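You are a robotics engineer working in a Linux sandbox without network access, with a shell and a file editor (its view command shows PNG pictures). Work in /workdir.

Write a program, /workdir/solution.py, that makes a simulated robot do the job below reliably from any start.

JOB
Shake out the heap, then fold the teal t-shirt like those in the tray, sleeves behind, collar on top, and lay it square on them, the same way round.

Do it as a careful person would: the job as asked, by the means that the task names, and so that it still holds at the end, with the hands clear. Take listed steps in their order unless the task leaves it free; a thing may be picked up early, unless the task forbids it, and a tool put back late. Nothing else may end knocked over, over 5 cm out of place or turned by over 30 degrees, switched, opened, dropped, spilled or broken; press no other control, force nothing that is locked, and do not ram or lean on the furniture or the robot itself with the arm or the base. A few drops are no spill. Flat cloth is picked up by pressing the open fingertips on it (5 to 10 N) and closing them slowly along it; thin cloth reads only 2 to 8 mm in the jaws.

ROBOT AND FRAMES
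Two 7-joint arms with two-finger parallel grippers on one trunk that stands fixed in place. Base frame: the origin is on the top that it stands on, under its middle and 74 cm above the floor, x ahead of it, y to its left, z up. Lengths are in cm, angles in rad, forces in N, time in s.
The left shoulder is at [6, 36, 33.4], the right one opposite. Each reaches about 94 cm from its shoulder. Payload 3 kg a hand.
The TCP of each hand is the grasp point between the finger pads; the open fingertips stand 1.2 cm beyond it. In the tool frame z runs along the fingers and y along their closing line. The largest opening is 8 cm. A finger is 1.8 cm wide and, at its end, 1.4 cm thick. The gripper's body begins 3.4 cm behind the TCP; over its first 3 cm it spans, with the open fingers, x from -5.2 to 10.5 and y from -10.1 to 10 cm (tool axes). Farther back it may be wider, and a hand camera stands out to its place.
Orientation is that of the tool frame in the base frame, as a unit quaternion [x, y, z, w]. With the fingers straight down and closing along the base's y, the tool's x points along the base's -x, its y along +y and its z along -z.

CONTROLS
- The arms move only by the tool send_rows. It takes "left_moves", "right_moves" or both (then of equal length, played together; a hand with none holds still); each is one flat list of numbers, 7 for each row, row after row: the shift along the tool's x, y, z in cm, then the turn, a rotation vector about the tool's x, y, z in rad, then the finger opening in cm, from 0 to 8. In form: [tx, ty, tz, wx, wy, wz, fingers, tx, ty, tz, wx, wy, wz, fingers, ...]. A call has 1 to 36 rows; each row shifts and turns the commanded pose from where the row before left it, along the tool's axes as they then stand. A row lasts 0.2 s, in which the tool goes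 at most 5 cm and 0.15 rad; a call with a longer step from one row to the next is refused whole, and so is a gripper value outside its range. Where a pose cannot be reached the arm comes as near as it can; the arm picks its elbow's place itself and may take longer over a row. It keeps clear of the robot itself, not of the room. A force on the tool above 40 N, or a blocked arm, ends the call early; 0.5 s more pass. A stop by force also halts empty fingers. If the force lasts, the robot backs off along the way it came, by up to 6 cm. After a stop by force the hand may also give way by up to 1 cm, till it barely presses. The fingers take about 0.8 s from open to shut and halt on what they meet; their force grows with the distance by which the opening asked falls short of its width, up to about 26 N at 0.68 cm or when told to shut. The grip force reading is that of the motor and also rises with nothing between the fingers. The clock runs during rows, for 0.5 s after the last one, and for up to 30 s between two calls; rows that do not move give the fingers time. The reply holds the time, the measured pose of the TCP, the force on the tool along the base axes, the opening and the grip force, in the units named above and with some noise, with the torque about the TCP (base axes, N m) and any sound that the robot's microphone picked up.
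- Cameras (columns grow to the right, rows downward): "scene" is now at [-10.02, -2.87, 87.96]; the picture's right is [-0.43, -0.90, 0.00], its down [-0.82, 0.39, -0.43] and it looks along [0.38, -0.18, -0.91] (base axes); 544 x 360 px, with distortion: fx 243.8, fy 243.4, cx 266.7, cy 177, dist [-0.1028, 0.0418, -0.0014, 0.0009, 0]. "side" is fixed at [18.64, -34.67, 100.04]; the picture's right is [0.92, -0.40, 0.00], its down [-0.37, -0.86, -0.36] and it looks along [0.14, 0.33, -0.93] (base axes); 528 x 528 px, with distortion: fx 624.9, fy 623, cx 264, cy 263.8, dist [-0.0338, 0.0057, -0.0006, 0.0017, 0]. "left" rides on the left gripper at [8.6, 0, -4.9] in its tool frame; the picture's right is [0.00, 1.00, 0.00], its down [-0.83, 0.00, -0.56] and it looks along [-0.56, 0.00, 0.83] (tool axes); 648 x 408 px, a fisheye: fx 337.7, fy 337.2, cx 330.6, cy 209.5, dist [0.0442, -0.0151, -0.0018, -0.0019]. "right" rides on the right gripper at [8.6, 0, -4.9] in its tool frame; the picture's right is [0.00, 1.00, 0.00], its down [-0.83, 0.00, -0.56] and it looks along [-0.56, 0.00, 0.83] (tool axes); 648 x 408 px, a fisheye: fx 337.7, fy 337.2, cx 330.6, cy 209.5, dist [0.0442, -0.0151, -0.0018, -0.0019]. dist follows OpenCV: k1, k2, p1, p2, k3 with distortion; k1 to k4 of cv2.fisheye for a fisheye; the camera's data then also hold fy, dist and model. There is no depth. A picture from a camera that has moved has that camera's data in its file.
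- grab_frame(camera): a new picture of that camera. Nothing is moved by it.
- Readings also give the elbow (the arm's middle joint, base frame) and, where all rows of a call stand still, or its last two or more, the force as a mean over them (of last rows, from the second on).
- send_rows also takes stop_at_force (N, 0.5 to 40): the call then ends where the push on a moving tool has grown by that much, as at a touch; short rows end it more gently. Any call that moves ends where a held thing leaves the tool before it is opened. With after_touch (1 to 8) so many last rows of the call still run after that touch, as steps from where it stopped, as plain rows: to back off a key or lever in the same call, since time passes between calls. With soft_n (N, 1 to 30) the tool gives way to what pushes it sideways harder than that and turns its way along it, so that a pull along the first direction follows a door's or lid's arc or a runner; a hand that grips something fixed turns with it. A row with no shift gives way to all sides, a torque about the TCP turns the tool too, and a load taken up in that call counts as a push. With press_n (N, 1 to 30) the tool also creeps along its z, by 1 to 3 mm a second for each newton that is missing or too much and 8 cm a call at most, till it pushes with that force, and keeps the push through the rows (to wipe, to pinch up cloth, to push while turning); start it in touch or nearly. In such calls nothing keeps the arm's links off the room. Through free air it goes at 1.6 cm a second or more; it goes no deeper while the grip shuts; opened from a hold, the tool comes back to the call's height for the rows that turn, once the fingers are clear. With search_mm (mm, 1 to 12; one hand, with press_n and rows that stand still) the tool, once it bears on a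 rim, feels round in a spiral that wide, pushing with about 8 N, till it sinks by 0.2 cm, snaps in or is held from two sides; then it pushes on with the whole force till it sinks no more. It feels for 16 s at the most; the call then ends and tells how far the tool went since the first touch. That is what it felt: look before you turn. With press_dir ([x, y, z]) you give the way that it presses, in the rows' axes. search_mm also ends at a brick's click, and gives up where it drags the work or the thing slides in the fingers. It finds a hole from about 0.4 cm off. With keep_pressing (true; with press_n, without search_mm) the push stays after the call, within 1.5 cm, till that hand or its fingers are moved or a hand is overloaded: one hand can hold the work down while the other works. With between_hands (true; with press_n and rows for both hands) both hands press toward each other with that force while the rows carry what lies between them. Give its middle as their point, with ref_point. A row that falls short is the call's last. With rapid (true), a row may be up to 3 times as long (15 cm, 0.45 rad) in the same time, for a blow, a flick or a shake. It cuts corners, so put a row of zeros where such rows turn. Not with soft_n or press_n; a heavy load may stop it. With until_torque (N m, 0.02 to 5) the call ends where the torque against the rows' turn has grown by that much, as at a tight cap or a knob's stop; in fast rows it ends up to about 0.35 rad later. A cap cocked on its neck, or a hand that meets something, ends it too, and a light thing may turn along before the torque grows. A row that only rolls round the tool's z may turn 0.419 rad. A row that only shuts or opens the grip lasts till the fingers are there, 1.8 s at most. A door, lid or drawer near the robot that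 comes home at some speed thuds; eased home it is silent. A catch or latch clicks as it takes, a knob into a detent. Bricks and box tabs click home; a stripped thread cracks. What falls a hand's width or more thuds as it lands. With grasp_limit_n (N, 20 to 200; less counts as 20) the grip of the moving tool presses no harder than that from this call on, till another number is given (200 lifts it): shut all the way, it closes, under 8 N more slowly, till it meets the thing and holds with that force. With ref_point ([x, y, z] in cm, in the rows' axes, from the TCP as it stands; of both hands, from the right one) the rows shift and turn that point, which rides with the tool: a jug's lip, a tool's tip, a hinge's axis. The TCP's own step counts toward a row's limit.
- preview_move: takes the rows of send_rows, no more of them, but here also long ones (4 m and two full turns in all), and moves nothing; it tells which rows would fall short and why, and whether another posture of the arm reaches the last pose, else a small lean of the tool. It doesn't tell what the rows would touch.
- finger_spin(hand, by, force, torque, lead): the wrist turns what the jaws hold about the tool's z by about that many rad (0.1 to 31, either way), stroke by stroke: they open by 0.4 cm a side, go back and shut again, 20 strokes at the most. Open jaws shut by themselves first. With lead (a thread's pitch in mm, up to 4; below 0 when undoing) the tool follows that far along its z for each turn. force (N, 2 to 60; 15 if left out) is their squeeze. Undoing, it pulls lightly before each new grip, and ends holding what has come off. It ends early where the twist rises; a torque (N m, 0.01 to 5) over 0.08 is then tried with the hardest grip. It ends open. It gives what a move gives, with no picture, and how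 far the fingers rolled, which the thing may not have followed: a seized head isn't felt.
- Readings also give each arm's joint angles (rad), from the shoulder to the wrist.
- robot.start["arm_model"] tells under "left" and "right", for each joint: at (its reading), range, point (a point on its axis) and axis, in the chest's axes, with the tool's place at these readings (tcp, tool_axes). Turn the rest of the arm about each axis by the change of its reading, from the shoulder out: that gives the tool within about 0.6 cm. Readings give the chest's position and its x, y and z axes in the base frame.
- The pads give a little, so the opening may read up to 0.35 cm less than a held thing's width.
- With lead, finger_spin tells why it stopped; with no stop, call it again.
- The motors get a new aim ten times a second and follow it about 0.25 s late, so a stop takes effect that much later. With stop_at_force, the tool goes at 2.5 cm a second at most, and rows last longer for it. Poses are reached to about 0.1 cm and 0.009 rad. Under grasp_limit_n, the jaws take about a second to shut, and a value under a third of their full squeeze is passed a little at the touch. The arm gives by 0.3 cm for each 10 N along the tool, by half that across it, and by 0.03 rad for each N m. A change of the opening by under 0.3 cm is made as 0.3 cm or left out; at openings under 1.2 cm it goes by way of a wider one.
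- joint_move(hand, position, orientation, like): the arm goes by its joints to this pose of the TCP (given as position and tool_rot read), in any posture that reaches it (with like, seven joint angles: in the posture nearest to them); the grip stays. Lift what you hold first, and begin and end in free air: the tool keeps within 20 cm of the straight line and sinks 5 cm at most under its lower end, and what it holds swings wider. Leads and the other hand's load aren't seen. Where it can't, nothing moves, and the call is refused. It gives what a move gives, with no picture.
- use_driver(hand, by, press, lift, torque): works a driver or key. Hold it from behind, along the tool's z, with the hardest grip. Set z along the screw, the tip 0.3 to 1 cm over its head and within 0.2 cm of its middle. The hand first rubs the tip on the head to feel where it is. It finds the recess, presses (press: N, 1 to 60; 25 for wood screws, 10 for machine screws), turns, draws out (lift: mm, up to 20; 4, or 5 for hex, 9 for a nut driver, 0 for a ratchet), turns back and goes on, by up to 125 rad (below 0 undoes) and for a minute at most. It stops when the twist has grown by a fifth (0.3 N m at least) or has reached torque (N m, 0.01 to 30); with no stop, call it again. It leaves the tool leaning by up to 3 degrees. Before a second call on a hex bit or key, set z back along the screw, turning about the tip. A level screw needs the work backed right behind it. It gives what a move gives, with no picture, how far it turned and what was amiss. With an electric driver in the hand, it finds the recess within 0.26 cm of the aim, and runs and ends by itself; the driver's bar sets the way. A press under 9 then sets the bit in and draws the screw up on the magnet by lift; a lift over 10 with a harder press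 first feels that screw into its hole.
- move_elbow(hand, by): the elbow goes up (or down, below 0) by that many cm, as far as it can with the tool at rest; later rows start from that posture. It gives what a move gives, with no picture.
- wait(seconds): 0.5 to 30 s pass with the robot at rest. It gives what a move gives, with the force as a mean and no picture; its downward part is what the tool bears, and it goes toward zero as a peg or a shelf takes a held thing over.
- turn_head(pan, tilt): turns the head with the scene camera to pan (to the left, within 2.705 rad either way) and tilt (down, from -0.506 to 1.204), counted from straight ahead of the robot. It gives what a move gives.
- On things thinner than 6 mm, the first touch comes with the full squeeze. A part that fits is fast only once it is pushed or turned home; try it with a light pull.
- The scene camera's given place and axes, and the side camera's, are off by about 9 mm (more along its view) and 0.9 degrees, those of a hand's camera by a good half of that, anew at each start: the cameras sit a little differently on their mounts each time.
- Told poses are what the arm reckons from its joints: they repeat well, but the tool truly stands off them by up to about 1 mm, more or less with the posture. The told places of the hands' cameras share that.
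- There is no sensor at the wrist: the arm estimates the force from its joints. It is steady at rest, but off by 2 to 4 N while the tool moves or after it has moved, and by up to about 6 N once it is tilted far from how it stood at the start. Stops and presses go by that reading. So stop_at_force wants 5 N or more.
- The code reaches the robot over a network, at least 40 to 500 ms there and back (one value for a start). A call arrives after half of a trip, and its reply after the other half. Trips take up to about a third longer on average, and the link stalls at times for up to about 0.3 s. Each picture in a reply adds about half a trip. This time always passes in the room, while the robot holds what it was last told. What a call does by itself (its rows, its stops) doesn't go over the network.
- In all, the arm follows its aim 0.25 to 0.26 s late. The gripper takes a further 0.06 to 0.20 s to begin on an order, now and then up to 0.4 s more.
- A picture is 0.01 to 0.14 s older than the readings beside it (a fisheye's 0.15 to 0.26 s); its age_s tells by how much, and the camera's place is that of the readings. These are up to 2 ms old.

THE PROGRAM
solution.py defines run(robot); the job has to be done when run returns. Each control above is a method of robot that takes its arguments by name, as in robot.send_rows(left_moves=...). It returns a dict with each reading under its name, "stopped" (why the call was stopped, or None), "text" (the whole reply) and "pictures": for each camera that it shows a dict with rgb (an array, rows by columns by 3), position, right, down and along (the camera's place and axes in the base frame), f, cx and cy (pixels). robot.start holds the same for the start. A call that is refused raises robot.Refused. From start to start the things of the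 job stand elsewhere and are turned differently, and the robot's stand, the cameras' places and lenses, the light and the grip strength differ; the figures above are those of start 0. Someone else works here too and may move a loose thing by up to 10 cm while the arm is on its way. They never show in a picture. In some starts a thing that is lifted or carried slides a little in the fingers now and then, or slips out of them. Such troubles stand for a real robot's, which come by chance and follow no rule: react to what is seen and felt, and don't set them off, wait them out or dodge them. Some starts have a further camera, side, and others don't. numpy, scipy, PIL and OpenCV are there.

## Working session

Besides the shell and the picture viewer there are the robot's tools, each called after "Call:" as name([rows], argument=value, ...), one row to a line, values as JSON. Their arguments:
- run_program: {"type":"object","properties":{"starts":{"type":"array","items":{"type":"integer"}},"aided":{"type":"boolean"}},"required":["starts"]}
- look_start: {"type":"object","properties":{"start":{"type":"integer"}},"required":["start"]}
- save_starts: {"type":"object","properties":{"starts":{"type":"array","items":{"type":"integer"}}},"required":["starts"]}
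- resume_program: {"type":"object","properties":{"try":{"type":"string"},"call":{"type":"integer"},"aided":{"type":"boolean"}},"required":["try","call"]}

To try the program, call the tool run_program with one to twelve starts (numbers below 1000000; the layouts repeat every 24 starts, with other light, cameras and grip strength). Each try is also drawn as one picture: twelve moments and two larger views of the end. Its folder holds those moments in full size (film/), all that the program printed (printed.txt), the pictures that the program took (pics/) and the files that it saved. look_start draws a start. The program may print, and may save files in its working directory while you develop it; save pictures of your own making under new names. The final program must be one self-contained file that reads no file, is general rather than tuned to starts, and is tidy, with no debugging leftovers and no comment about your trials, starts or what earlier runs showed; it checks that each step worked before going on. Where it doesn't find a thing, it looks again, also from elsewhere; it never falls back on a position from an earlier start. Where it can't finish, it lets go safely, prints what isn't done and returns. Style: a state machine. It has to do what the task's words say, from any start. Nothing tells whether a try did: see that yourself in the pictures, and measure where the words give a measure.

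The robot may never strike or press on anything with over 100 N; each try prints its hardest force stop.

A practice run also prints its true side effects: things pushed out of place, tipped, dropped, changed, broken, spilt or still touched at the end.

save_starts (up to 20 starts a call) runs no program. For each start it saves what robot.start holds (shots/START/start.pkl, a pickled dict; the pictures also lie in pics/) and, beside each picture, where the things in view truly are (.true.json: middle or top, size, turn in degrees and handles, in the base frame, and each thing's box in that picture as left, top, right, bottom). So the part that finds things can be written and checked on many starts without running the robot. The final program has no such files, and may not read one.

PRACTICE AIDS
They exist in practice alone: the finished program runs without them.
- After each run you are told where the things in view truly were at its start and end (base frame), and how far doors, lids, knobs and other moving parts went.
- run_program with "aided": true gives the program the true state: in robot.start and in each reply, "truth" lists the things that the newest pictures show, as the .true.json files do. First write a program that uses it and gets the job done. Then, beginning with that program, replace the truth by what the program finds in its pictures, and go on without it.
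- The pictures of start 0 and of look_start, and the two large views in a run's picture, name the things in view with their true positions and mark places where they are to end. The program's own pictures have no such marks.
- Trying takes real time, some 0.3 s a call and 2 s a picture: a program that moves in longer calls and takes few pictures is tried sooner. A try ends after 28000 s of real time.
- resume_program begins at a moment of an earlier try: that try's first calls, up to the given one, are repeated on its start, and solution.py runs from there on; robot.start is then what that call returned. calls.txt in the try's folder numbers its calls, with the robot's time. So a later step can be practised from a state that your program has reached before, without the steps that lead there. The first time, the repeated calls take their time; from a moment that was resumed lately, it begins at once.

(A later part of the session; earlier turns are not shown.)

```bash
cd /workdir; for s in 0 1 3 4 7; do echo == $s; grep -v TRUTH runs/021_start$s/log.txt | cut -c1-230; done
```

```text
== 0
[STATE survey] t=0.0 real=0 L [59.04, -2.8, 35.07, 0.0, 0.0, 0.0] gap=7.99 F=[0.0, 0.0, 0.0] R [38.74, -46.88, 35.71, 0.0, -0.0, 0.0] gap=7.99 F=[0.0, 0.0, 0.0]
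pile [41.5, 39.04] -12.88 [17.05, 20.57] 338.08 [2.41, -0.48]
elbow left 8.02 [-7.69, 42.49, 62.3]
calibrate [0.13, -0.03, -0.04] [0.25, 0.35, -0.01] [43.71, 38.95, 2.67] [-0.17, 0.17, 0.03, 0.0, -0.05, 0.01, 0.37, -0.31]
lane -4.0
[STATE shake_out] t=27.0 real=41 L [39.71, -14.06, 46.85, -0.0, -0.44, 0.0] gap=7.99 F=[-0.2, 1.1, -0.7] R [43.97, -47.99, 28.02, 0.61, -0.0, -0.01] gap=7.99 F=[2.2, -1.0, -0.4]
[pinched] t=35.7 real=101 L [21.56, -8.85, 1.48, -1.75, 0.0, -0.0] gap=0.43 F=[0.6, -1.2, 6.7] R [43.98, -47.99, 28.01, 0.61, -0.0, -0.01] gap=7.99 F=[1.4, -0.8, -1.0]
tail [40.46, -27.24] [-0.19, 0.98]
[pinched] t=56.6 real=318 L [43.82, 14.92, 8.96, -1.57, -0.0, -0.0] gap=0.4 F=[0.0, -0.5, -0.4] R [40.08, -25.48, 1.59, 1.47, -0.0, -0.0] gap=0.46 F=[0.7, -2.1, 6.5]
[STATE spread] t=56.6 real=318 L [43.82, 14.92, 8.96, -1.57, -0.0, -0.0] gap=0.4 F=[0.0, -0.5, -0.4] R [40.08, -25.48, 1.59, 1.47, -0.0, -0.0] gap=0.46 F=[0.7, -2.1, 6.5]
[up] t=60.1 real=359 L [49.9, 15.7, 44.03, -1.57, 0.0, -0.0] gap=0.4 F=[0.2, 0.1, -1.1] R [50.03, -23.87, 43.68, 1.57, -0.0, 0.0] gap=0.46 F=[1.2, 0.6, -0.4]
SHORT stopped in row 19 (left hand): the force on the tool changed by as much as was asked; the commanded pose now lies on the row's line, as far along as the tool got []
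[taut] t=65.1 real=410 L [50.13, 22.57, 44.03, -1.57, -0.0, 0.0] gap=0.4 F=[0.4, -3.4, -0.5] R [50.06, -30.75, 44.0, 1.58, 0.0, 0.0] gap=0.46 F=[1.9, 1.0, -0.1]
[laid] t=74.3 real=519 L [27.28, 21.72, 2.95, -1.56, -0.2, 0.05] gap=0.36 F=[-0.7, -1.0, 1.0] R [27.38, -29.6, 3.01, 1.57, -0.35, -0.05] gap=0.46 F=[4.0, -0.8, -0.9]
[STATE inspect] t=77.4 real=547 L [28.86, 20.64, 12.98, -1.56, -0.2, 0.05] gap=3.46 F=[-0.9, 1.1, -0.5] R [29.28, -29.13, 12.98, 1.57, -0.35, -0.05] gap=3.56 F=[2.5, -1.5, -0.4]
inspect area 726.2 cut False hem [24.54, -0.84] -6.76 0.83 neck -17.29 6.63 1.0 motif 0.0
[STATE take_corners] t=81.6 real=554 L [46.76, -4.21, 51.98, -0.0, -0.4, 0.0] gap=7.95 F=[-0.4, 1.9, 1.2] R [44.06, -48.08, 27.91, 0.6, -0.01, 0.0] gap=7.99 F=[1.9, -0.3, 0.6]
corners [[[26.7, 22.04], [44.68, -16.87]], [[26.7, 22.04], [43.51, 3.59]], [[26.7, 22.04], [37.54, -16.69]]]
[pinched] t=89.7 real=581 L [26.53, 22.17, 1.64, -1.14, -0.11, 0.22] gap=0.49 F=[-0.2, -0.1, 2.9] R [44.88, -16.84, 1.46, 2.0, 0.0, -0.0] gap=0.36 F=[1.3, -1.7, 5.3]
[STATE spread] t=89.7 real=581 L [26.53, 22.17, 1.64, -1.14, -0.11, 0.22] gap=0.49 F=[-0.2, -0.1, 2.9] R [44.88, -16.84, 1.46, 2.0, 0.0, -0.0] gap=0.36 F=[1.3, -1.7, 5.3]
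[up] t=94.9 real=622 L [49.99, 16.98, 48.9, -1.57, 0.0, 0.01] gap=0.49 F=[0.4, 0.4, -0.2] R [49.82, -25.09, 48.79, 1.57, 0.0, 0.0] gap=0.33 F=[1.7, 0.8, -0.4]
SHORT stopped in row 15 (left hand): the force on the tool changed by as much as was asked; the commanded pose now lies on the row's line, as far along as the tool got []
[taut] t=98.8 real=649 L [50.0, 21.8, 49.01, -1.58, -0.0, -0.0] gap=0.49 F=[-0.3, -2.3, -1.1] R [50.01, -29.86, 48.97, 1.57, -0.0, -0.0] gap=0.36 F=[3.7, 0.0, -1.5]
[laid] t=108.5 real=718 L [23.85, 20.9, 3.0, -1.57, -0.3, 0.1] gap=0.46 F=[0.4, -1.0, 1.7] R [23.91, -28.96, 2.92, 1.58, -0.45, -0.21] gap=0.33 F=[3.4, -0.7, 0.1]
[STATE inspect] t=112.5 real=733 L [25.36, 19.72, 12.92, -1.57, -0.3, 0.1] gap=3.46 F=[-0.2, 0.1, -0.8] R [24.92, -28.68, 12.9, 1.57, -0.45, -0.2] gap=3.53 F=[1.5, -2.9, -1.8]
elbow left -7.28 [17.4, 21.1, 60.09]
inspect area 869.56 cut False hem [45.03, -5.24] -177.59 0.47 neck -1.14 25.92 0.65 motif 0.0
[STATE take_side] t=119.0 real=741 L [46.54, -4.28, 52.08, 0.0, -0.4, 0.0] gap=7.99 F=[0.6, -0.5, -0.2] R [43.95, -47.99, 27.93, 0.6, -0.0, 0.0] gap=7.95 F=[2.1, -0.2, -0.3]
no route {'left': [44.14, -19.59, 2.2, -2.69, -0.04, -0.02], 'right': [24.41, -29.24, 2.2, 0.45, 0.49, 0.24]} left hand would fall short: row 7, 8 (row 7: the arm would meet the other arm; short by 1.1 cm and 0.0 rad; another post
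right hand would fall short: row 7, 8 (row 7: the arm would meet the robot's body; short by 9.4 cm and 0.401 rad; no clear posture reaches the last pose from here)
[pinched] t=133.9 real=819 L [26.37, 15.07, 1.52, -0.34, 0.1, -0.04] gap=0.17 F=[0.8, -0.4, 12.5] R [43.09, 9.13, 1.57, 2.8, -0.09, 0.04] gap=0.26 F=[1.9, -1.2, 6.8]
[STATE spread] t=133.9 real=819 L [26.37, 15.07, 1.52, -0.34, 0.1, -0.04] gap=0.17 F=[0.8, -0.4, 12.5] R [43.09, 9.13, 1.57, 2.8, -0.09, 0.04] gap=0.26 F=[1.9, -1.2, 6.8]
[up] t=140.7 real=879 L [49.98, 4.26, 48.73, -1.57, -0.0, -0.15] gap=0.13 F=[0.0, -0.1, -1.5] R [49.94, -12.19, 48.77, 1.57, -0.0, 0.15] gap=0.23 F=[2.4, 0.2, -0.6]
[taut] t=145.6 real=905 L [49.98, 11.81, 48.99, -1.57, 0.0, -0.01] gap=0.13 F=[0.5, -1.1, -1.0] R [49.97, -19.79, 48.98, 1.57, 0.0, -0.0] gap=0.23 F=[2.2, 1.5, -0.5]
[laid] t=155.1 real=958 L [23.58, 11.08, 3.09, -1.58, -0.01, 0.0] gap=0.13 F=[0.9, -0.1, 2.1] R [23.98, -18.91, 2.84, 1.57, -0.24, -0.1] gap=0.23 F=[3.3, -1.3, 0.4]
[STATE inspect] t=159.0 real=981 L [24.14, 10.26, 13.13, -1.57, -0.01, 0.0] gap=3.53 F=[0.4, 0.2, -1.3] R [24.82, -18.36, 12.87, 1.57, -0.24, -0.11] gap=3.53 F=[1.4, -0.4, -0.9]
inspect area 1178.24 cut False hem [37.64, -23.42] 85.61 0.93 neck -1.72 36.94 0.84 motif 0.0
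[STATE take_corners] t=164.2 real=989 L [46.6, -4.09, 52.15, -0.0, -0.39, 0.0] gap=7.99 F=[-0.2, 2.3, 1.1] R [43.87, -48.01, 27.78, 0.59, -0.0, 0.0] gap=7.99 F=[0.6, 1.5, -0.1]
corners [[[25.73, 11.29], [58.18, -5.89]], [[25.73, 11.29], [48.11, -22.92]], [[48.92, 12.33], [25.73, 11.29]]]
[pinched] t=173.0 real=1024 L [25.7, 11.33, 1.66, -0.49, -0.0, -0.0] gap=0.82 F=[0.3, -0.2, 7.8] R [58.07, -5.74, 1.66, 2.66, 0.0, 0.0] gap=0.4 F=[0.5, -0.8, 6.0]
[STATE spread] t=173.0 real=1024 L [25.7, 11.33, 1.66, -0.49, -0.0, -0.0] gap=0.82 F=[0.3, -0.2, 7.8] R [58.07, -5.74, 1.66, 2.66, 0.0, 0.0] gap=0.4 F=[0.5, -0.8, 6.0]
[up] t=177.5 real=1060 L [49.89, 13.58, 48.82, -1.57, 0.0, 0.0] gap=0.43 F=[0.6, -0.4, -0.2] R [49.95, -21.66, 48.73, 1.57, -0.01, -0.01] gap=0.4 F=[1.9, -2.2, -0.4]
SHORT stopped in row 9 (right hand): the force on the tool changed by as much as was asked; the commanded pose now lies on the row's line, as far along as the tool got []
[taut] t=180.3 real=1079 L [49.93, 16.41, 48.83, -1.57, 0.0, 0.0] gap=0.43 F=[-0.1, -0.7, 0.4] R [49.95, -24.38, 48.82, 1.57, 0.0, 0.0] gap=0.4 F=[0.1, -1.5, -1.7]
[laid] t=189.7 real=1143 L [23.89, 15.35, 2.95, -1.57, -0.05, 0.1] gap=0.43 F=[-0.2, -0.9, 1.5] R [23.76, -23.62, 3.04, 1.57, -0.35, -0.15] gap=0.4 F=[2.9, -2.7, 0.3]
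[STATE inspect] t=192.8 real=1165 L [25.1, 13.87, 13.02, -1.57, -0.05, 0.1] gap=3.53 F=[-0.7, -0.4, 0.2] R [25.38, -22.4, 13.04, 1.57, -0.35, -0.15] gap=3.5 F=[2.8, -3.2, -2.3]
inspect area 910.6 cut False hem [46.11, -7.62] 176.98 0.51 neck -4.74 26.04 0.69 motif 0.0
[STATE take_side] t=197.1 real=1177 L [46.78, -4.01, 52.03, 0.0, -0.4, 0.0] gap=7.99 F=[0.0, 1.3, -0.6] R [43.99, -48.14, 27.91, 0.59, 0.0, 0.0] gap=7.99 F=[1.0, -1.0, -0.7]
[pinched] t=208.0 real=1217 L [20.6, 15.47, 1.54, -0.34, -0.04, 0.01] gap=0.49 F=[0.0, 0.8, 7.5] R [45.24, 6.75, 1.49, 2.8, 0.0, 0.0] gap=0.4 F=[1.7, -0.9, 4.7]
[STATE spread] t=208.0 real=1217 L [20.6, 15.47, 1.54, -0.34, -0.04, 0.01] gap=0.49 F=[0.0, 0.8, 7.5] R [45.24, 6.75, 1.49, 2.8, 0.0, 0.0] gap=0.4 F=[1.7, -0.9, 4.7]
[up] t=213.7 real=1260 L [50.09, 8.45, 48.7, -1.57, -0.0, 0.01] gap=0.46 F=[-0.2, 0.4, -1.0] R [50.02, -16.4, 48.8, 1.57, -0.0, -0.0] gap=0.26 F=[2.8, -0.1, 1.0]
SHORT stopped in row 10 (right hand): the force on the tool changed by as much as was asked; the commanded pose now lies on the row's line, as far along as the tool got []
[taut] t=216.5 real=1274 L [50.07, 11.29, 48.89, -1.57, -0.0, -0.0] gap=0.46 F=[0.8, -1.4, -0.2] R [50.03, -19.25, 48.81, 1.57, -0.0, -0.0] gap=0.26 F=[1.4, 1.8, 1.1]
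[laid] t=226.2 real=1332 L [23.75, 10.41, 2.98, -1.57, 0.0, 0.01] gap=0.46 F=[0.1, 0.1, 1.6] R [23.72, -18.11, 2.98, 1.57, -0.2, -0.1] gap=0.26 F=[1.8, -0.6, 2.8]
[STATE inspect] t=230.1 real=1355 L [24.29, 9.66, 12.99, -1.57, 0.0, 0.0] gap=3.46 F=[0.6, 0.1, -0.3] R [25.16, -16.7, 12.97, 1.57, -0.2, -0.1] gap=3.56 F=[2.9, -3.0, -0.8]
elbow right 7.55 [3.71, -29.7, 65.4]
inspect area 993.12 cut False hem [35.03, -21.8] 87.7 0.62 neck 6.67 31.26 0.62 motif 0.0
== 1
[STATE survey] t=0.0 real=0 L [55.76, -5.16, 33.53, 0.0, 0.0, 0.0] gap=8.01 F=[0.0, 0.0, 0.0] R [41.91, -51.79, 36.92, 0.0, -0.0, 0.0] gap=8.01 F=[0.0, 0.0, 0.0]
pile [44.81, 38.86] 14.49 [17.44, 21.35] 358.88 [2.74, 0.7]
calibrate [0.14, -0.3, -0.08] [-0.05, -0.02, -0.08] [47.24, 39.76, 3.43] [0.08, -0.15, 0.05, -0.05, 0.1, -0.19, -0.24, 0.41]
lane -4.0
[STATE shake_out] t=20.9 real=41 L [39.7, -14.03, 46.87, -0.0, -0.44, 0.01] gap=8.01 F=[0.2, -0.4, -0.4] R [44.02, -47.99, 27.94, 0.6, -0.0, 0.0] gap=8.01 F=[-1.2, -0.1, -0.3]
[pinched] t=28.2 real=83 L [16.32, -10.33, 1.43, -1.61, -0.0, -0.01] gap=0.6 F=[-0.1, -2.0, 7.5] R [44.03, -47.97, 27.94, 0.6, -0.0, 0.0] gap=8.01 F=[-1.2, 0.0, 0.0]
tail [39.12, -25.79] [0.11, 0.99]
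[pinched] t=46.5 real=252 L [43.88, 14.86, 8.96, -1.57, -0.0, -0.01] gap=0.57 F=[0.4, -0.1, -1.1] R [39.31, -24.09, 1.45, 1.45, -0.0, -0.0] gap=0.55 F=[-1.2, -0.1, 6.6]
[STATE spread] t=46.5 real=252 L [43.88, 14.86, 8.96, -1.57, -0.0, -0.01] gap=0.57 F=[0.4, -0.1, -1.1] R [39.31, -24.09, 1.45, 1.45, -0.0, -0.0] gap=0.55 F=[-1.2, -0.1, 6.6]
[up] t=49.7 real=284 L [50.06, 15.07, 43.99, -1.57, -0.0, 0.0] gap=0.57 F=[0.0, -0.7, -1.1] R [49.95, -23.26, 43.81, 1.56, 0.0, 0.0] gap=0.55 F=[-0.8, 0.0, -1.4]
[taut] t=54.3 real=318 L [50.04, 22.53, 44.04, -1.57, 0.0, 0.0] gap=0.57 F=[0.3, -5.1, -0.9] R [50.0, -30.54, 44.0, 1.58, -0.0, -0.0] gap=0.55 F=[0.1, 4.2, -1.3]
[laid] t=62.8 real=390 L [27.33, 21.75, 3.04, -1.57, -0.2, 0.05] gap=0.39 F=[-0.1, -1.8, 0.2] R [27.41, -29.56, 2.92, 1.56, -0.35, -0.05] gap=0.55 F=[1.9, 0.9, 0.9]
[STATE inspect] t=65.6 real=408 L [28.91, 20.68, 13.01, -1.58, -0.2, 0.05] gap=3.48 F=[0.4, -1.7, -0.3] R [29.3, -29.01, 12.96, 1.57, -0.35, -0.05] gap=3.54 F=[1.1, 1.1, -1.3]
inspect area 905.72 cut False hem [39.08, -21.4] 110.98 1.33 neck -5.14 36.24 0.79 motif 0.0
[STATE take_corners] t=69.1 real=414 L [46.93, -4.07, 52.01, 0.01, -0.4, -0.0] gap=8.01 F=[-0.8, -1.2, -0.7] R [44.08, -48.06, 27.97, 0.6, 0.0, 0.0] gap=8.01 F=[-0.9, 1.9, -1.5]
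corners [[[21.1, 14.38], [49.75, -16.84]], [[21.1, 14.38], [45.36, 3.46]], [[21.1, 14.38], [42.88, -18.03]]]
[pinched] t=76.3 real=446 L [21.07, 14.52, 1.6, -0.83, -0.1, 0.11] gap=0.34 F=[0.3, 0.0, 7.2] R [49.74, -16.78, 1.45, 2.31, -0.0, 0.0] gap=0.36 F=[-0.6, -2.9, 7.9]
[STATE spread] t=76.3 real=446 L [21.07, 14.52, 1.6, -0.83, -0.1, 0.11] gap=0.34 F=[0.3, 0.0, 7.2] R [49.74, -16.78, 1.45, 2.31, -0.0, 0.0] gap=0.36 F=[-0.6, -2.9, 7.9]
[up] t=80.7 real=511 L [50.22, 16.88, 48.68, -1.57, -0.01, -0.0] gap=0.34 F=[0.1, -1.6, -1.4] R [49.92, -24.59, 48.76, 1.57, -0.0, -0.01] gap=0.34 F=[0.5, 0.3, -0.8]
SHORT stopped in row 14 (right hand): the force on the tool changed by as much as was asked; the commanded pose now lies on the row's line, as far along as the tool got []
[taut] t=84.1 real=544 L [50.05, 20.99, 48.91, -1.58, 0.0, -0.0] gap=0.34 F=[-0.6, -3.7, -0.6] R [50.07, -29.1, 49.01, 1.56, 0.0, 0.01] gap=0.34 F=[0.6, 2.5, -0.1]
[laid] t=92.7 real=636 L [23.75, 20.04, 3.02, -1.57, -0.2, 0.2] gap=0.34 F=[0.6, -4.0, -0.3] R [23.75, -28.22, 3.01, 1.57, -0.45, -0.15] gap=0.34 F=[1.7, 3.7, 0.8]
[STATE inspect] t=95.3 real=650 L [25.3, 18.71, 13.02, -1.57, -0.2, 0.2] gap=3.56 F=[-0.2, -2.0, -0.6] R [25.5, -27.36, 13.04, 1.57, -0.45, -0.15] gap=3.56 F=[1.2, 0.9, -1.0]
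inspect area 930.68 cut False hem [45.19, -3.82] -177.23 0.23 neck -14.43 25.54 0.6 motif 0.0
[STATE take_side] t=99.0 real=656 L [46.78, -4.13, 52.05, 0.0, -0.4, 0.0] gap=7.96 F=[-0.1, -1.5, -1.2] R [44.2, -47.88, 27.96, 0.6, -0.0, -0.0] gap=8.01 F=[-0.3, -0.1, -1.4]
no route {'left': [44.38, -18.17, 2.2, -2.69, -0.05, -0.02], 'right': [23.7, -28.13, 2.2, 0.45, 0.5, 0.24]} left hand would fall short: row 6 (row 6: the arm would meet the other arm; short by 0.6 cm and 0.035 rad; another posture
right hand would fall short: row 7, 8 (row 7: joint 5 at its end (1 is at the shoulder); short by 1.8 cm and 0.087 rad; no clear posture reaches the last pose from here)
SHORT stopped in row 11 (left hand): the arm was blocked (forearm on the robot's body); the commanded pose is now the measured one []
SETBACK stopped in row 11 (left hand): the arm was blocked (forearm on the robot's body); the commanded pose is now the measured one
[STATE inspect] t=107.5 real=682 L [32.81, 8.17, 28.34, -0.22, -0.03, 0.21] gap=4.45 F=[0.9, -0.5, -1.0] R [43.46, -11.44, 19.39, 1.97, -0.03, 0.0] gap=4.5 F=[1.4, -0.7, -0.4]
SHORT stopped in row 2 (left hand): the arm was blocked (forearm on the robot's body); the commanded pose is now the measured one []
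SETBACK stopped in row 2 (left hand): the arm was blocked (forearm on the robot's body); the commanded pose is now the measured one
[STATE inspect] t=108.4 real=684 L [32.78, 8.1, 28.34, -0.22, -0.03, 0.21] gap=7.96 F=[-0.7, -0.5, -0.2] R [43.44, -11.57, 19.43, 1.96, -0.03, 0.0] gap=8.01 F=[-0.4, -1.3, -0.3]
elbow left -9.55 [17.2, 21.39, 60.41]
elbow right -28.22 [-0.51, -44.39, 64.3]
inspect area 929.12 cut False hem [45.52, -4.08] -176.97 0.24 neck -14.96 25.25 0.58 motif 0.0
[STATE take_side] t=114.9 real=692 L [46.66, -3.87, 52.2, -0.0, -0.39, -0.0] gap=7.96 F=[0.0, -1.3, -1.5] R [44.13, -47.88, 27.92, 0.61, -0.0, 0.0] gap=8.01 F=[-0.7, 0.8, -1.1]
no route {'left': [44.78, -18.44, 2.2, -2.7, -0.0, -0.0], 'right': [23.92, -28.33, 2.2, 0.44, 0.5, 0.24]} right hand would fall short: row 7, 8 (row 7: the arm would meet the robot's body; short by 9.6 cm and 0.384 rad; no clear p
SHORT None ['left hand out of reach, approached as far as the arm can: row 13 (row 13: the arm would meet the other arm; short by 2.1 cm and 0.035 rad)']
SETBACK a pose was out of reach
[STATE inspect] t=119.9 real=711 L [29.9, 10.41, 23.01, -0.26, 0.06, 0.23] gap=4.45 F=[-0.8, -0.8, -0.9] R [43.57, -0.77, 16.69, 2.38, -0.04, -0.0] gap=4.5 F=[0.5, -2.2, 0.1]
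elbow right -21.64 [0.39, -40.2, 65.3]
inspect area 926.92 cut False hem [45.48, -4.16] -177.26 0.23 neck -14.78 25.28 0.59 motif 0.0
[STATE take_side] t=125.3 real=719 L [46.66, -3.95, 52.23, 0.0, -0.39, -0.0] gap=7.96 F=[0.6, -0.8, -0.8] R [44.06, -48.06, 27.91, 0.6, 0.0, 0.01] gap=8.01 F=[-0.7, -1.1, -0.3]
no route {'left': [44.67, -18.52, 2.2, -2.7, -0.0, -0.0], 'right': [23.85, -28.29, 2.2, 0.44, 0.5, 0.23]} left hand would fall short: row 7, 8 (row 7: the arm would meet the other arm; short by 5.5 cm and 0.0 rad; another posture 
right hand would fall short: row 7, 8 (row 7: the arm would meet the robot's body; short by 9.4 cm and 0.471 rad; no clear posture reaches the last pose from here)
[pinched] t=136.7 real=782 L [22.22, 17.82, 1.65, -0.35, 0.0, 0.0] gap=0.29 F=[-1.8, -1.4, 7.4] R [43.52, 9.99, 1.44, 2.79, -0.04, 0.01] gap=0.34 F=[0.1, 0.0, 7.1]
< truncated lines 108-167 >
... and 0.0 rad; no clear pos
SHORT stopped in row 29 (left hand): the arm was blocked (arm near the robot's body); the commanded pose is now the measured one []
SETBACK stopped in row 29 (left hand): the arm was blocked (arm near the robot's body); the commanded pose is now the measured one
[STATE inspect] t=141.5 real=970 L [27.68, 16.09, 21.17, -0.43, 0.22, 0.23] gap=4.5 F=[0.9, -1.2, -2.3] R [42.91, 10.09, 21.0, 2.71, -0.1, 0.05] gap=4.47 F=[-1.4, 0.9, 0.3]
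inspect area 844.84 cut False hem [45.36, -3.98] -175.33 0.28 neck 10.82 25.16 0.66 motif 0.0
[STATE take_side] t=146.8 real=977 L [46.61, -4.0, 52.15, 0.0, -0.39, 0.0] gap=7.98 F=[0.6, -0.4, -0.7] R [44.02, -47.93, 28.02, 0.6, -0.0, -0.0] gap=7.98 F=[-0.8, 0.9, 0.5]
no route {'left': [45.03, -18.35, 2.2, -2.72, -0.05, -0.02], 'right': [24.52, -27.63, 2.2, 0.42, 0.5, 0.23]} right hand would fall short: row 7, 8 (row 7: the arm would meet the other arm; short by 7.7 cm and 0.384 rad; no clear p
[pinched] t=160.8 real=1037 L [24.87, 18.0, 1.78, -0.43, 0.05, -0.03] gap=0.23 F=[0.2, 0.9, 7.2] R [42.74, 10.34, 1.55, 2.71, -0.09, 0.05] gap=0.34 F=[-0.1, -0.1, 6.4]
[STATE spread] t=160.8 real=1037 L [24.87, 18.0, 1.78, -0.43, 0.05, -0.03] gap=0.23 F=[0.2, 0.9, 7.2] R [42.74, 10.34, 1.55, 2.71, -0.09, 0.05] gap=0.34 F=[-0.1, -0.1, 6.4]
[up] t=168.0 real=1082 L [50.17, 5.1, 48.67, -1.57, 0.0, -0.09] gap=0.23 F=[-0.2, 0.1, -1.4] R [50.1, -13.26, 48.68, 1.57, -0.0, 0.1] gap=0.34 F=[-2.2, -0.2, 0.8]
[taut] t=172.9 real=1104 L [50.08, 12.76, 49.07, -1.57, -0.0, -0.0] gap=0.23 F=[1.4, -2.7, -1.2] R [50.01, -20.65, 49.04, 1.57, -0.0, -0.0] gap=0.34 F=[-0.1, 2.5, 0.2]
[laid] t=182.4 real=1163 L [23.84, 11.53, 2.96, -1.57, 0.0, -0.0] gap=0.23 F=[0.4, -1.5, -0.1] R [23.89, -19.68, 2.94, 1.58, -0.25, -0.15] gap=0.34 F=[-1.6, 0.9, 0.9]
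[STATE inspect] t=186.9 real=1189 L [24.45, 10.63, 12.99, -1.57, 0.0, -0.0] gap=3.54 F=[0.9, -0.7, -1.7] R [24.55, -19.06, 12.97, 1.58, -0.25, -0.15] gap=3.54 F=[0.1, -1.1, 0.7]
inspect area 1206.88 cut False hem [35.34, -23.9] 79.13 0.7 neck 0.76 36.41 0.51 motif 0.0
[STATE take_hem] t=191.3 real=1196 L [46.57, -4.1, 52.12, 0.0, -0.39, 0.0] gap=7.98 F=[-0.7, 1.2, -0.8] R [44.01, -47.95, 28.09, 0.6, 0.0, 0.0] gap=8.01 F=[-1.6, -0.3, 0.2]
[pinched] t=203.3 real=1227 L [21.59, -19.67, 1.42, -0.17, 0.0, 0.0] gap=0.75 F=[0.8, 2.0, 8.2] R [46.4, -23.89, 1.49, 2.98, 0.0, 0.0] gap=0.34 F=[-2.8, -0.5, 8.5]
[STATE spread] t=203.3 real=1227 L [21.59, -19.67, 1.42, -0.17, 0.0, 0.0] gap=0.75 F=[0.8, 2.0, 8.2] R [46.4, -23.89, 1.49, 2.98, 0.0, 0.0] gap=0.34 F=[-2.8, -0.5, 8.5]
[up] t=207.9 real=1252 L [50.3, 8.3, 52.42, -1.57, -0.0, -0.01] gap=0.26 F=[-0.3, 0.5, -2.8] R [49.97, -15.76, 52.63, 1.57, -0.0, -0.0] gap=0.34 F=[-0.7, -0.1, -0.2]
SHORT stopped in row 13 (left hand): the force on the tool changed by as much as was asked; the commanded pose now lies on the row's line, as far along as the tool got []
[taut] t=211.4 real=1266 L [50.12, 12.09, 52.67, -1.58, 0.0, 0.0] gap=0.26 F=[0.5, -3.7, -0.7] R [49.88, -19.69, 52.76, 1.56, -0.0, -0.0] gap=0.34 F=[-0.6, 4.2, 0.0]
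[laid] t=222.0 real=1318 L [20.8, 11.04, 3.1, -1.57, -0.01, 0.0] gap=0.26 F=[1.8, -1.2, -0.3] R [21.11, -18.95, 2.99, 1.57, -0.34, -0.1] gap=0.34 F=[-0.9, 1.1, 1.4]
[STATE inspect] t=227.5 real=1340 L [22.36, 8.45, 13.12, -1.57, -0.0, 0.0] gap=3.46 F=[0.0, -0.4, -1.4] R [22.58, -17.39, 12.94, 1.57, -0.35, -0.1] gap=3.54 F=[-1.2, -0.5, -0.1]
inspect area 1132.48 cut False hem [18.87, -5.58] -1.06 0.27 neck 1.37 34.17 0.71 motif 0.0
[STATE take_hem] t=231.9 real=1347 L [46.62, -4.05, 52.18, 0.0, -0.39, 0.0] gap=7.98 F=[-0.5, 1.4, -0.8] R [44.05, -48.05, 27.96, 0.6, -0.01, -0.0] gap=7.96 F=[-1.3, 0.0, -0.3]
[pinched] t=242.0 real=1379 L [20.6, 9.3, 1.41, -1.57, 0.01, -0.01] gap=0.75 F=[0.7, -0.9, 5.6] R [20.52, -19.9, 1.61, 1.57, 0.0, -0.1] gap=0.42 F=[-1.4, -0.6, 3.1]
[STATE spread] t=242.0 real=1379 L [20.6, 9.3, 1.41, -1.57, 0.01, -0.01] gap=0.75 F=[0.7, -0.9, 5.6] R [20.52, -19.9, 1.61, 1.57, 0.0, -0.1] gap=0.42 F=[-1.4, -0.6, 3.1]
[up] t=246.4 real=1409 L [50.38, 9.8, 52.55, -1.57, -0.0, 0.01] gap=0.52 F=[1.3, -0.8, -2.8] R [49.89, -18.22, 52.8, 1.57, -0.0, -0.0] gap=0.42 F=[-0.1, -0.2, -0.3]
SHORT stopped in row 8 (left hand): the force on the tool changed by as much as was asked; the commanded pose now lies on the row's line, as far along as the tool got []
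[taut] t=248.9 real=1425 L [50.25, 11.97, 52.8, -1.59, -0.01, -0.0] gap=0.52 F=[1.2, -3.8, -0.6] R [50.0, -20.2, 52.83, 1.56, -0.0, 0.01] gap=0.42 F=[-2.3, 3.8, 0.0]
[laid] t=258.8 real=1474 L [20.96, 10.97, 3.07, -1.57, -0.05, 0.0] gap=0.52 F=[1.3, -0.2, 0.2] R [21.08, -19.07, 3.0, 1.57, -0.39, -0.05] gap=0.39 F=[-0.9, 0.0, 1.6]
[STATE inspect] t=262.3 real=1488 L [21.98, 9.4, 13.08, -1.57, -0.05, 0.0] gap=3.54 F=[0.5, -0.1, -0.9] R [22.46, -17.56, 13.01, 1.57, -0.39, -0.05] gap=3.51 F=[-0.1, -0.3, 0.8]
elbow right 14.39 [4.11, -28.59, 65.11]
elbow right 6.49 [2.68, -32.2, 65.72]
inspect area 1070.28 cut False hem [14.94, -4.26] 2.17 0.28 neck 4.5 -0.73 0.62 motif 0.0
== 4
[STATE survey] t=0.0 real=0 L [55.12, -9.66, 33.74, 0.0, -0.0, 0.0] gap=8.0 F=[0.0, 0.0, 0.0] R [39.36, -55.61, 31.32, 0.0, -0.0, -0.0] gap=8.0 F=[0.0, 0.0, 0.0]
pile [50.34, 40.92] 1.64 [17.46, 21.37] 360.48 [2.8, 0.03]
calibrate [0.11, -0.06, -0.04] [0.0, 0.37, 0.44] [53.01, 41.29, 3.52] [-0.23, -0.39, 0.03, -0.0, -0.08, 0.35, 0.48, 0.07]
lane -4.0
[STATE shake_out] t=29.0 real=49 L [39.69, -14.03, 46.8, 0.0, -0.44, 0.0] gap=8.0 F=[-1.8, -1.6, 3.6] R [43.95, -47.98, 27.99, 0.6, 0.0, 0.0] gap=8.0 F=[-0.3, -1.5, 1.7]
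[pinched] t=36.9 real=104 L [30.34, -12.71, 1.38, -1.54, 0.01, -0.01] gap=0.61 F=[-1.9, -2.0, 6.9] R [43.96, -47.97, 27.99, 0.6, 0.0, 0.0] gap=8.0 F=[-0.2, -1.7, 1.7]
tail [39.3, -29.34] [-0.11, 0.99]
[pinched] t=56.3 real=285 L [43.84, 14.9, 8.96, -1.57, 0.0, -0.01] gap=0.58 F=[-1.7, -2.6, 1.2] R [39.15, -27.57, 1.49, 1.46, 0.0, 0.0] gap=0.29 F=[1.5, -1.9, 7.3]
[STATE spread] t=56.3 real=285 L [43.84, 14.9, 8.96, -1.57, 0.0, -0.01] gap=0.58 F=[-1.7, -2.6, 1.2] R [39.15, -27.57, 1.49, 1.46, 0.0, 0.0] gap=0.29 F=[1.5, -1.9, 7.3]
[up] t=59.6 real=318 L [49.99, 16.74, 43.98, -1.57, -0.0, 0.01] gap=0.58 F=[-0.7, -2.4, 1.6] R [50.15, -24.83, 43.75, 1.56, -0.01, 0.0] gap=0.29 F=[0.3, -1.6, -0.2]
SHORT stopped in row 17 (right hand): the force on the tool changed by as much as was asked; the commanded pose now lies on the row's line, as far along as the tool got []
[taut] t=64.1 real=352 L [49.98, 22.81, 44.09, -1.57, 0.01, 0.0] gap=0.58 F=[-0.6, -6.1, 2.4] R [50.03, -30.73, 44.02, 1.58, 0.0, 0.0] gap=0.29 F=[-0.5, 2.6, -0.3]
[laid] t=72.8 real=423 L [27.31, 21.95, 3.04, -1.57, -0.2, 0.05] gap=0.58 F=[-1.5, -3.1, -0.9] R [27.34, -29.69, 2.94, 1.57, -0.34, -0.05] gap=0.29 F=[0.3, 1.4, -0.5]
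[STATE inspect] t=75.6 real=444 L [28.98, 20.91, 12.98, -1.58, -0.2, 0.05] gap=3.48 F=[-2.0, -2.3, -0.5] R [29.12, -29.13, 12.91, 1.57, -0.35, -0.05] gap=3.48 F=[1.0, -0.1, -0.5]
inspect area 850.6 cut False hem [25.21, 2.04] -6.56 1.15 neck -20.43 7.46 0.69 motif 0.0
[STATE take_corners] t=79.4 real=452 L [46.77, -4.04, 52.14, 0.01, -0.4, -0.0] gap=7.97 F=[0.3, -2.5, 0.2] R [44.15, -48.06, 27.97, 0.6, -0.0, 0.01] gap=8.0 F=[-0.7, -0.5, 1.1]
corners [[[26.9, 22.69], [48.86, -14.51]], [[26.9, 22.69], [46.73, 5.71]], [[26.9, 22.69], [42.08, -14.86]]]
SHORT stopped in row 11 (left hand): the force on the tool passed its limit at 40 N (the readings are from after the stop); the commanded pose is now the measured one []
SETBACK the pinch was stopped
[STATE inspect] t=92.6 real=546 L [28.73, 21.87, 11.41, -1.04, -0.13, 0.22] gap=4.0 F=[-1.4, -3.9, 1.3] R [48.75, -14.55, 11.4, 2.11, -0.0, -0.0] gap=3.97 F=[0.6, -1.2, 0.0]
inspect area 863.36 cut False hem [25.08, 1.76] -6.4 1.21 neck 13.87 -0.94 0.75 motif 0.0
[STATE shake_out] t=96.0 real=554 L [46.59, -3.92, 52.19, -0.0, -0.39, 0.0] gap=8.0 F=[1.2, -3.1, 0.8] R [44.08, -48.03, 28.01, 0.6, 0.0, 0.0] gap=7.95 F=[1.0, -1.4, -0.4]
[pinched] t=104.2 real=577 L [24.35, -25.53, 1.49, -1.71, -0.0, -0.0] gap=0.32 F=[-1.9, -1.6, 6.6] R [44.08, -48.03, 28.03, 0.6, 0.0, 0.0] gap=7.95 F=[0.4, -1.2, 0.1]
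tail [35.09, -25.59] [0.58, 0.82]
[pinched] t=123.8 real=742 L [44.08, 14.91, 8.94, -1.57, 0.0, 0.0] gap=0.32 F=[-0.1, -3.9, 0.7] R [36.27, -24.12, 1.49, 1.38, 0.0, 0.0] gap=0.61 F=[-1.1, -0.9, 6.9]
[STATE spread] t=123.8 real=742 L [44.08, 14.91, 8.94, -1.57, 0.0, 0.0] gap=0.32 F=[-0.1, -3.9, 0.7] R [36.27, -24.12, 1.49, 1.38, 0.0, 0.0] gap=0.61 F=[-1.1, -0.9, 6.9]
[up] t=127.3 real=792 L [50.12, 15.48, 44.01, -1.57, -0.0, -0.01] gap=0.32 F=[-2.4, -3.1, -0.7] R [49.99, -23.47, 43.83, 1.57, 0.0, -0.0] gap=0.35 F=[0.1, -0.6, -0.7]
SHORT stopped in row 18 (left hand): the force on the tool changed by as much as was asked; the commanded pose now lies on the row's line, as far along as the tool got []
[taut] t=131.7 real=833 L [49.82, 21.3, 43.93, -1.58, 0.0, -0.0] gap=0.32 F=[-1.9, -5.4, 1.9] R [49.94, -29.32, 43.85, 1.57, -0.0, 0.0] gap=0.35 F=[-0.1, 2.1, 0.1]
[laid] t=140.2 real=909 L [27.34, 20.47, 2.96, -1.58, -0.15, 0.05] gap=0.32 F=[-1.3, -3.8, 0.9] R [27.17, -28.17, 3.02, 1.57, -0.3, -0.14] gap=0.35 F=[0.4, 0.3, 1.0]
[STATE inspect] t=143.5 real=932 L [28.88, 19.42, 12.94, -1.58, -0.15, 0.06] gap=3.51 F=[-1.2, -3.0, 0.6] R [29.04, -27.37, 13.07, 1.57, -0.3, -0.14] gap=3.45 F=[-0.2, -0.9, -1.1]
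elbow left 7.59 [21.79, 27.6, 60.7]
inspect area 912.36 cut False hem [23.1, -4.98] 2.74 1.35 neck 19.65 8.99 0.64 motif 20.24
[STATE take_corners] t=149.4 real=942 L [46.81, -3.9, 52.23, 0.01, -0.4, -0.0] gap=8.0 F=[-2.2, -2.4, 0.8] R [44.06, -48.03, 28.11, 0.6, 0.0, -0.0] gap=8.0 F=[-0.9, -0.5, 1.3]
corners [[[24.41, 20.93], [49.0, 9.99]], [[24.41, 20.93], [45.23, -10.36]], [[24.41, 20.93], [41.84, 10.83]]]
[pinched] t=159.2 real=972 L [24.46, 20.98, 1.72, -0.42, -0.09, 0.04] gap=0.38 F=[-2.0, -3.0, 6.6] R [49.16, 10.06, 1.43, 2.72, 0.0, -0.0] gap=0.38 F=[-0.4, -2.3, 8.2]
[STATE spread] t=159.2 real=972 L [24.46, 20.98, 1.72, -0.42, -0.09, 0.04] gap=0.38 F=[-2.0, -3.0, 6.6] R [49.16, 10.06, 1.43, 2.72, 0.0, -0.0] gap=0.38 F=[-0.4, -2.3, 8.2]
SHORT stopped in row 10 (left hand): the arm was blocked (upper arm on something outside); the commanded pose is now the measured one []
SETBACK stopped in row 10 (left hand): the arm was blocked (upper arm on something outside); the commanded pose is now the measured one
[STATE inspect] t=173.4 real=1081 L [30.01, 9.0, 14.97, -1.57, -0.0, -0.0] gap=3.97 F=[-0.2, -1.8, 0.0] R [30.74, -16.44, 14.87, 1.57, 0.0, -0.0] gap=3.97 F=[0.2, -1.9, 0.4]
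elbow right 6.23 [2.51, -32.3, 65.69]
inspect area 626.16 cut False hem [28.28, -5.29] 0.67 0.91 neck -6.28 21.37 0.73 motif 0.0
[STATE shake_out] t=179.0 real=1088 L [46.64, -4.05, 52.16, 0.0, -0.39, 0.0] gap=7.95 F=[-1.4, -4.9, -0.2] R [43.95, -47.96, 28.06, 0.6, 0.0, 0.0] gap=7.95 F=[0.4, -2.1, -0.4]
[pinched] t=186.6 real=1113 L [48.37, -20.04, 1.43, -1.29, 0.0, -0.0] gap=0.43 F=[-1.3, -3.8, 7.3] R [43.95, -47.96, 28.07, 0.6, 0.0, 0.0] gap=7.95 F=[0.1, -1.9, -0.3]
SETBACK the shirt's end is not to be seen
[STATE inspect] t=210.5 real=1281 L [44.04, 8.04, 15.87, -1.57, 0.0, 0.0] gap=4.0 F=[-0.3, -2.9, -0.2] R [46.1, -48.06, 25.81, 0.8, 0.0, 0.01] gap=7.95 F=[0.7, -2.2, -0.1]
elbow left 6.98 [21.1, 26.5, 60.8]
inspect area 392.04 cut False hem [51.02, 2.01] 174.41 1.98 neck 5.93 13.07 0.64 motif 0.0
[STATE shake_out] t=216.7 real=1291 L [46.75, -4.04, 52.17, -0.0, -0.4, 0.0] gap=8.0 F=[-1.3, -3.5, 2.5] R [44.05, -48.02, 28.08, 0.61, 0.0, -0.0] gap=7.95 F=[-0.2, -1.3, -0.3]
[pinched] t=225.4 real=1315 L [46.33, 15.03, 1.87, -2.06, 0.01, -0.0] gap=0.67 F=[0.0, -3.9, 7.1] R [44.05, -48.03, 28.08, 0.6, 0.0, -0.0] gap=7.95 F=[0.3, -1.7, -0.4]
SETBACK the shirt's end is not to be seen
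== 7
[STATE survey] t=0.0 real=0 L [54.97, -10.76, 28.39, -0.0, 0.0, 0.0] gap=7.99 F=[0.0, 0.0, 0.0] R [35.78, -54.72, 28.72, 0.0, 0.0, 0.0] gap=7.99 F=[0.0, 0.0, 0.0]
pile [47.89, 33.92] 19.09 [17.71, 21.76] 371.32 [2.76, 0.89]
calibrate [0.0, 0.0, -0.01] [-0.02, 0.07, 0.01] [50.56, 34.81, 4.19] [-0.06, -0.01, -0.01, -0.01, 0.11, 0.03]
lane -9.27
[STATE shake_out] t=26.6 real=48 L [37.9, -19.34, 47.05, 0.0, -0.4, -0.0] gap=7.99 F=[-0.1, 1.0, 0.5] R [44.04, -48.0, 27.99, 0.6, 0.0, 0.0] gap=7.99 F=[2.0, -0.5, -2.2]
[pinched] t=34.5 real=103 L [28.56, -11.53, 1.54, -1.88, 0.0, -0.0] gap=0.72 F=[-2.0, 0.4, 7.2] R [44.04, -48.0, 28.0, 0.6, 0.0, 0.0] gap=7.99 F=[1.8, -0.3, -2.2]
SHORT None ['left hand out of reach, approached as far as the arm can: row 3 (row 3: the arm would meet the other arm; short by 4.7 cm and 0.105 rad)']
SETBACK a pose was out of reach
[STATE inspect] t=49.9 real=241 L [44.13, 2.6, 15.93, -1.57, -0.0, -0.01] gap=4.03 F=[-0.6, 0.3, -1.9] R [46.05, -47.98, 26.02, 0.8, 0.0, -0.0] gap=7.99 F=[0.1, 1.4, -1.1]
inspect area 401.04 cut False hem [50.33, -10.92] -162.5 1.84 neck 1.73 14.02 1.17 motif 0.0
[STATE shake_out] t=53.7 real=247 L [44.59, -9.39, 52.34, 0.0, -0.36, 0.0] gap=7.99 F=[-0.7, 0.6, -1.5] R [44.0, -48.03, 28.01, 0.6, 0.0, 0.0] gap=7.99 F=[0.9, 0.6, 0.0]
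[pinched] t=61.0 real=281 L [47.8, -29.53, 1.39, -1.48, 0.01, -0.05] gap=0.65 F=[-1.2, 0.7, 7.2] R [44.01, -48.01, 28.01, 0.6, 0.0, 0.0] gap=7.99 F=[0.9, 0.5, 0.0]
SHORT None ['left hand out of reach, approached as far as the arm can: row 3 (row 3: the arm would meet the other arm; short by 4.6 cm and 0.105 rad)']
SETBACK a pose was out of reach
[STATE inspect] t=78.0 real=452 L [43.72, 2.84, 16.05, -1.57, 0.0, 0.0] gap=4.01 F=[0.0, 0.8, -3.5] R [45.98, -48.06, 25.99, 0.79, -0.0, 0.01] gap=7.99 F=[-0.1, 0.8, -1.4]
inspect area 363.64 cut False hem [49.04, 2.23] -149.01 3.03 neck 47.64 -65.3 22.89 motif 0.0
[STATE shake_out] t=81.8 real=463 L [44.75, -9.29, 52.39, 0.0, -0.36, 0.0] gap=7.99 F=[-1.3, 1.2, -2.5] R [43.99, -47.98, 27.96, 0.6, 0.0, -0.01] gap=7.99 F=[-0.2, 0.4, -0.4]
[pinched] t=89.0 real=504 L [42.71, -12.57, 1.58, -1.45, 0.0, -0.0] gap=0.7 F=[-0.1, 0.6, 6.7] R [43.99, -47.96, 27.97, 0.6, 0.0, -0.01] gap=7.99 F=[-0.2, 0.4, -0.5]
SHORT None ['left hand out of reach, approached as far as the arm can: row 3 (row 3: the arm would meet the other arm; short by 4.6 cm and 0.105 rad)']
SETBACK a pose was out of reach
[STATE inspect] t=104.6 real=649 L [43.83, 2.85, 15.97, -1.57, -0.0, -0.0] gap=4.01 F=[-1.5, 0.0, -1.9] R [45.97, -47.98, 25.99, 0.8, -0.0, 0.01] gap=7.99 F=[-1.2, 0.5, -0.1]
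inspect area 340.52 cut False hem [48.5, -7.23] 149.02 3.0 neck -4.56 14.14 0.93 motif 0.0
[STATE shake_out] t=108.4 real=655 L [44.53, -9.43, 52.41, 0.01, -0.35, 0.0] gap=7.99 F=[-0.5, 0.6, -2.7] R [44.09, -48.0, 27.98, 0.6, 0.0, -0.0] gap=7.99 F=[-0.5, 0.5, -1.7]
[pinched] t=115.1 real=695 L [48.42, -4.18, 1.79, -1.05, -0.0, -0.0] gap=0.65 F=[-1.6, -0.3, 7.3] R [44.09, -48.01, 27.98, 0.6, 0.0, -0.0] gap=7.99 F=[-0.4, 0.4, -1.6]
SHORT None ['left hand out of reach, approached as far as the arm can: row 3 (row 3: the arm would meet the other arm; short by 4.6 cm and 0.105 rad)']
SETBACK a pose was out of reach
```

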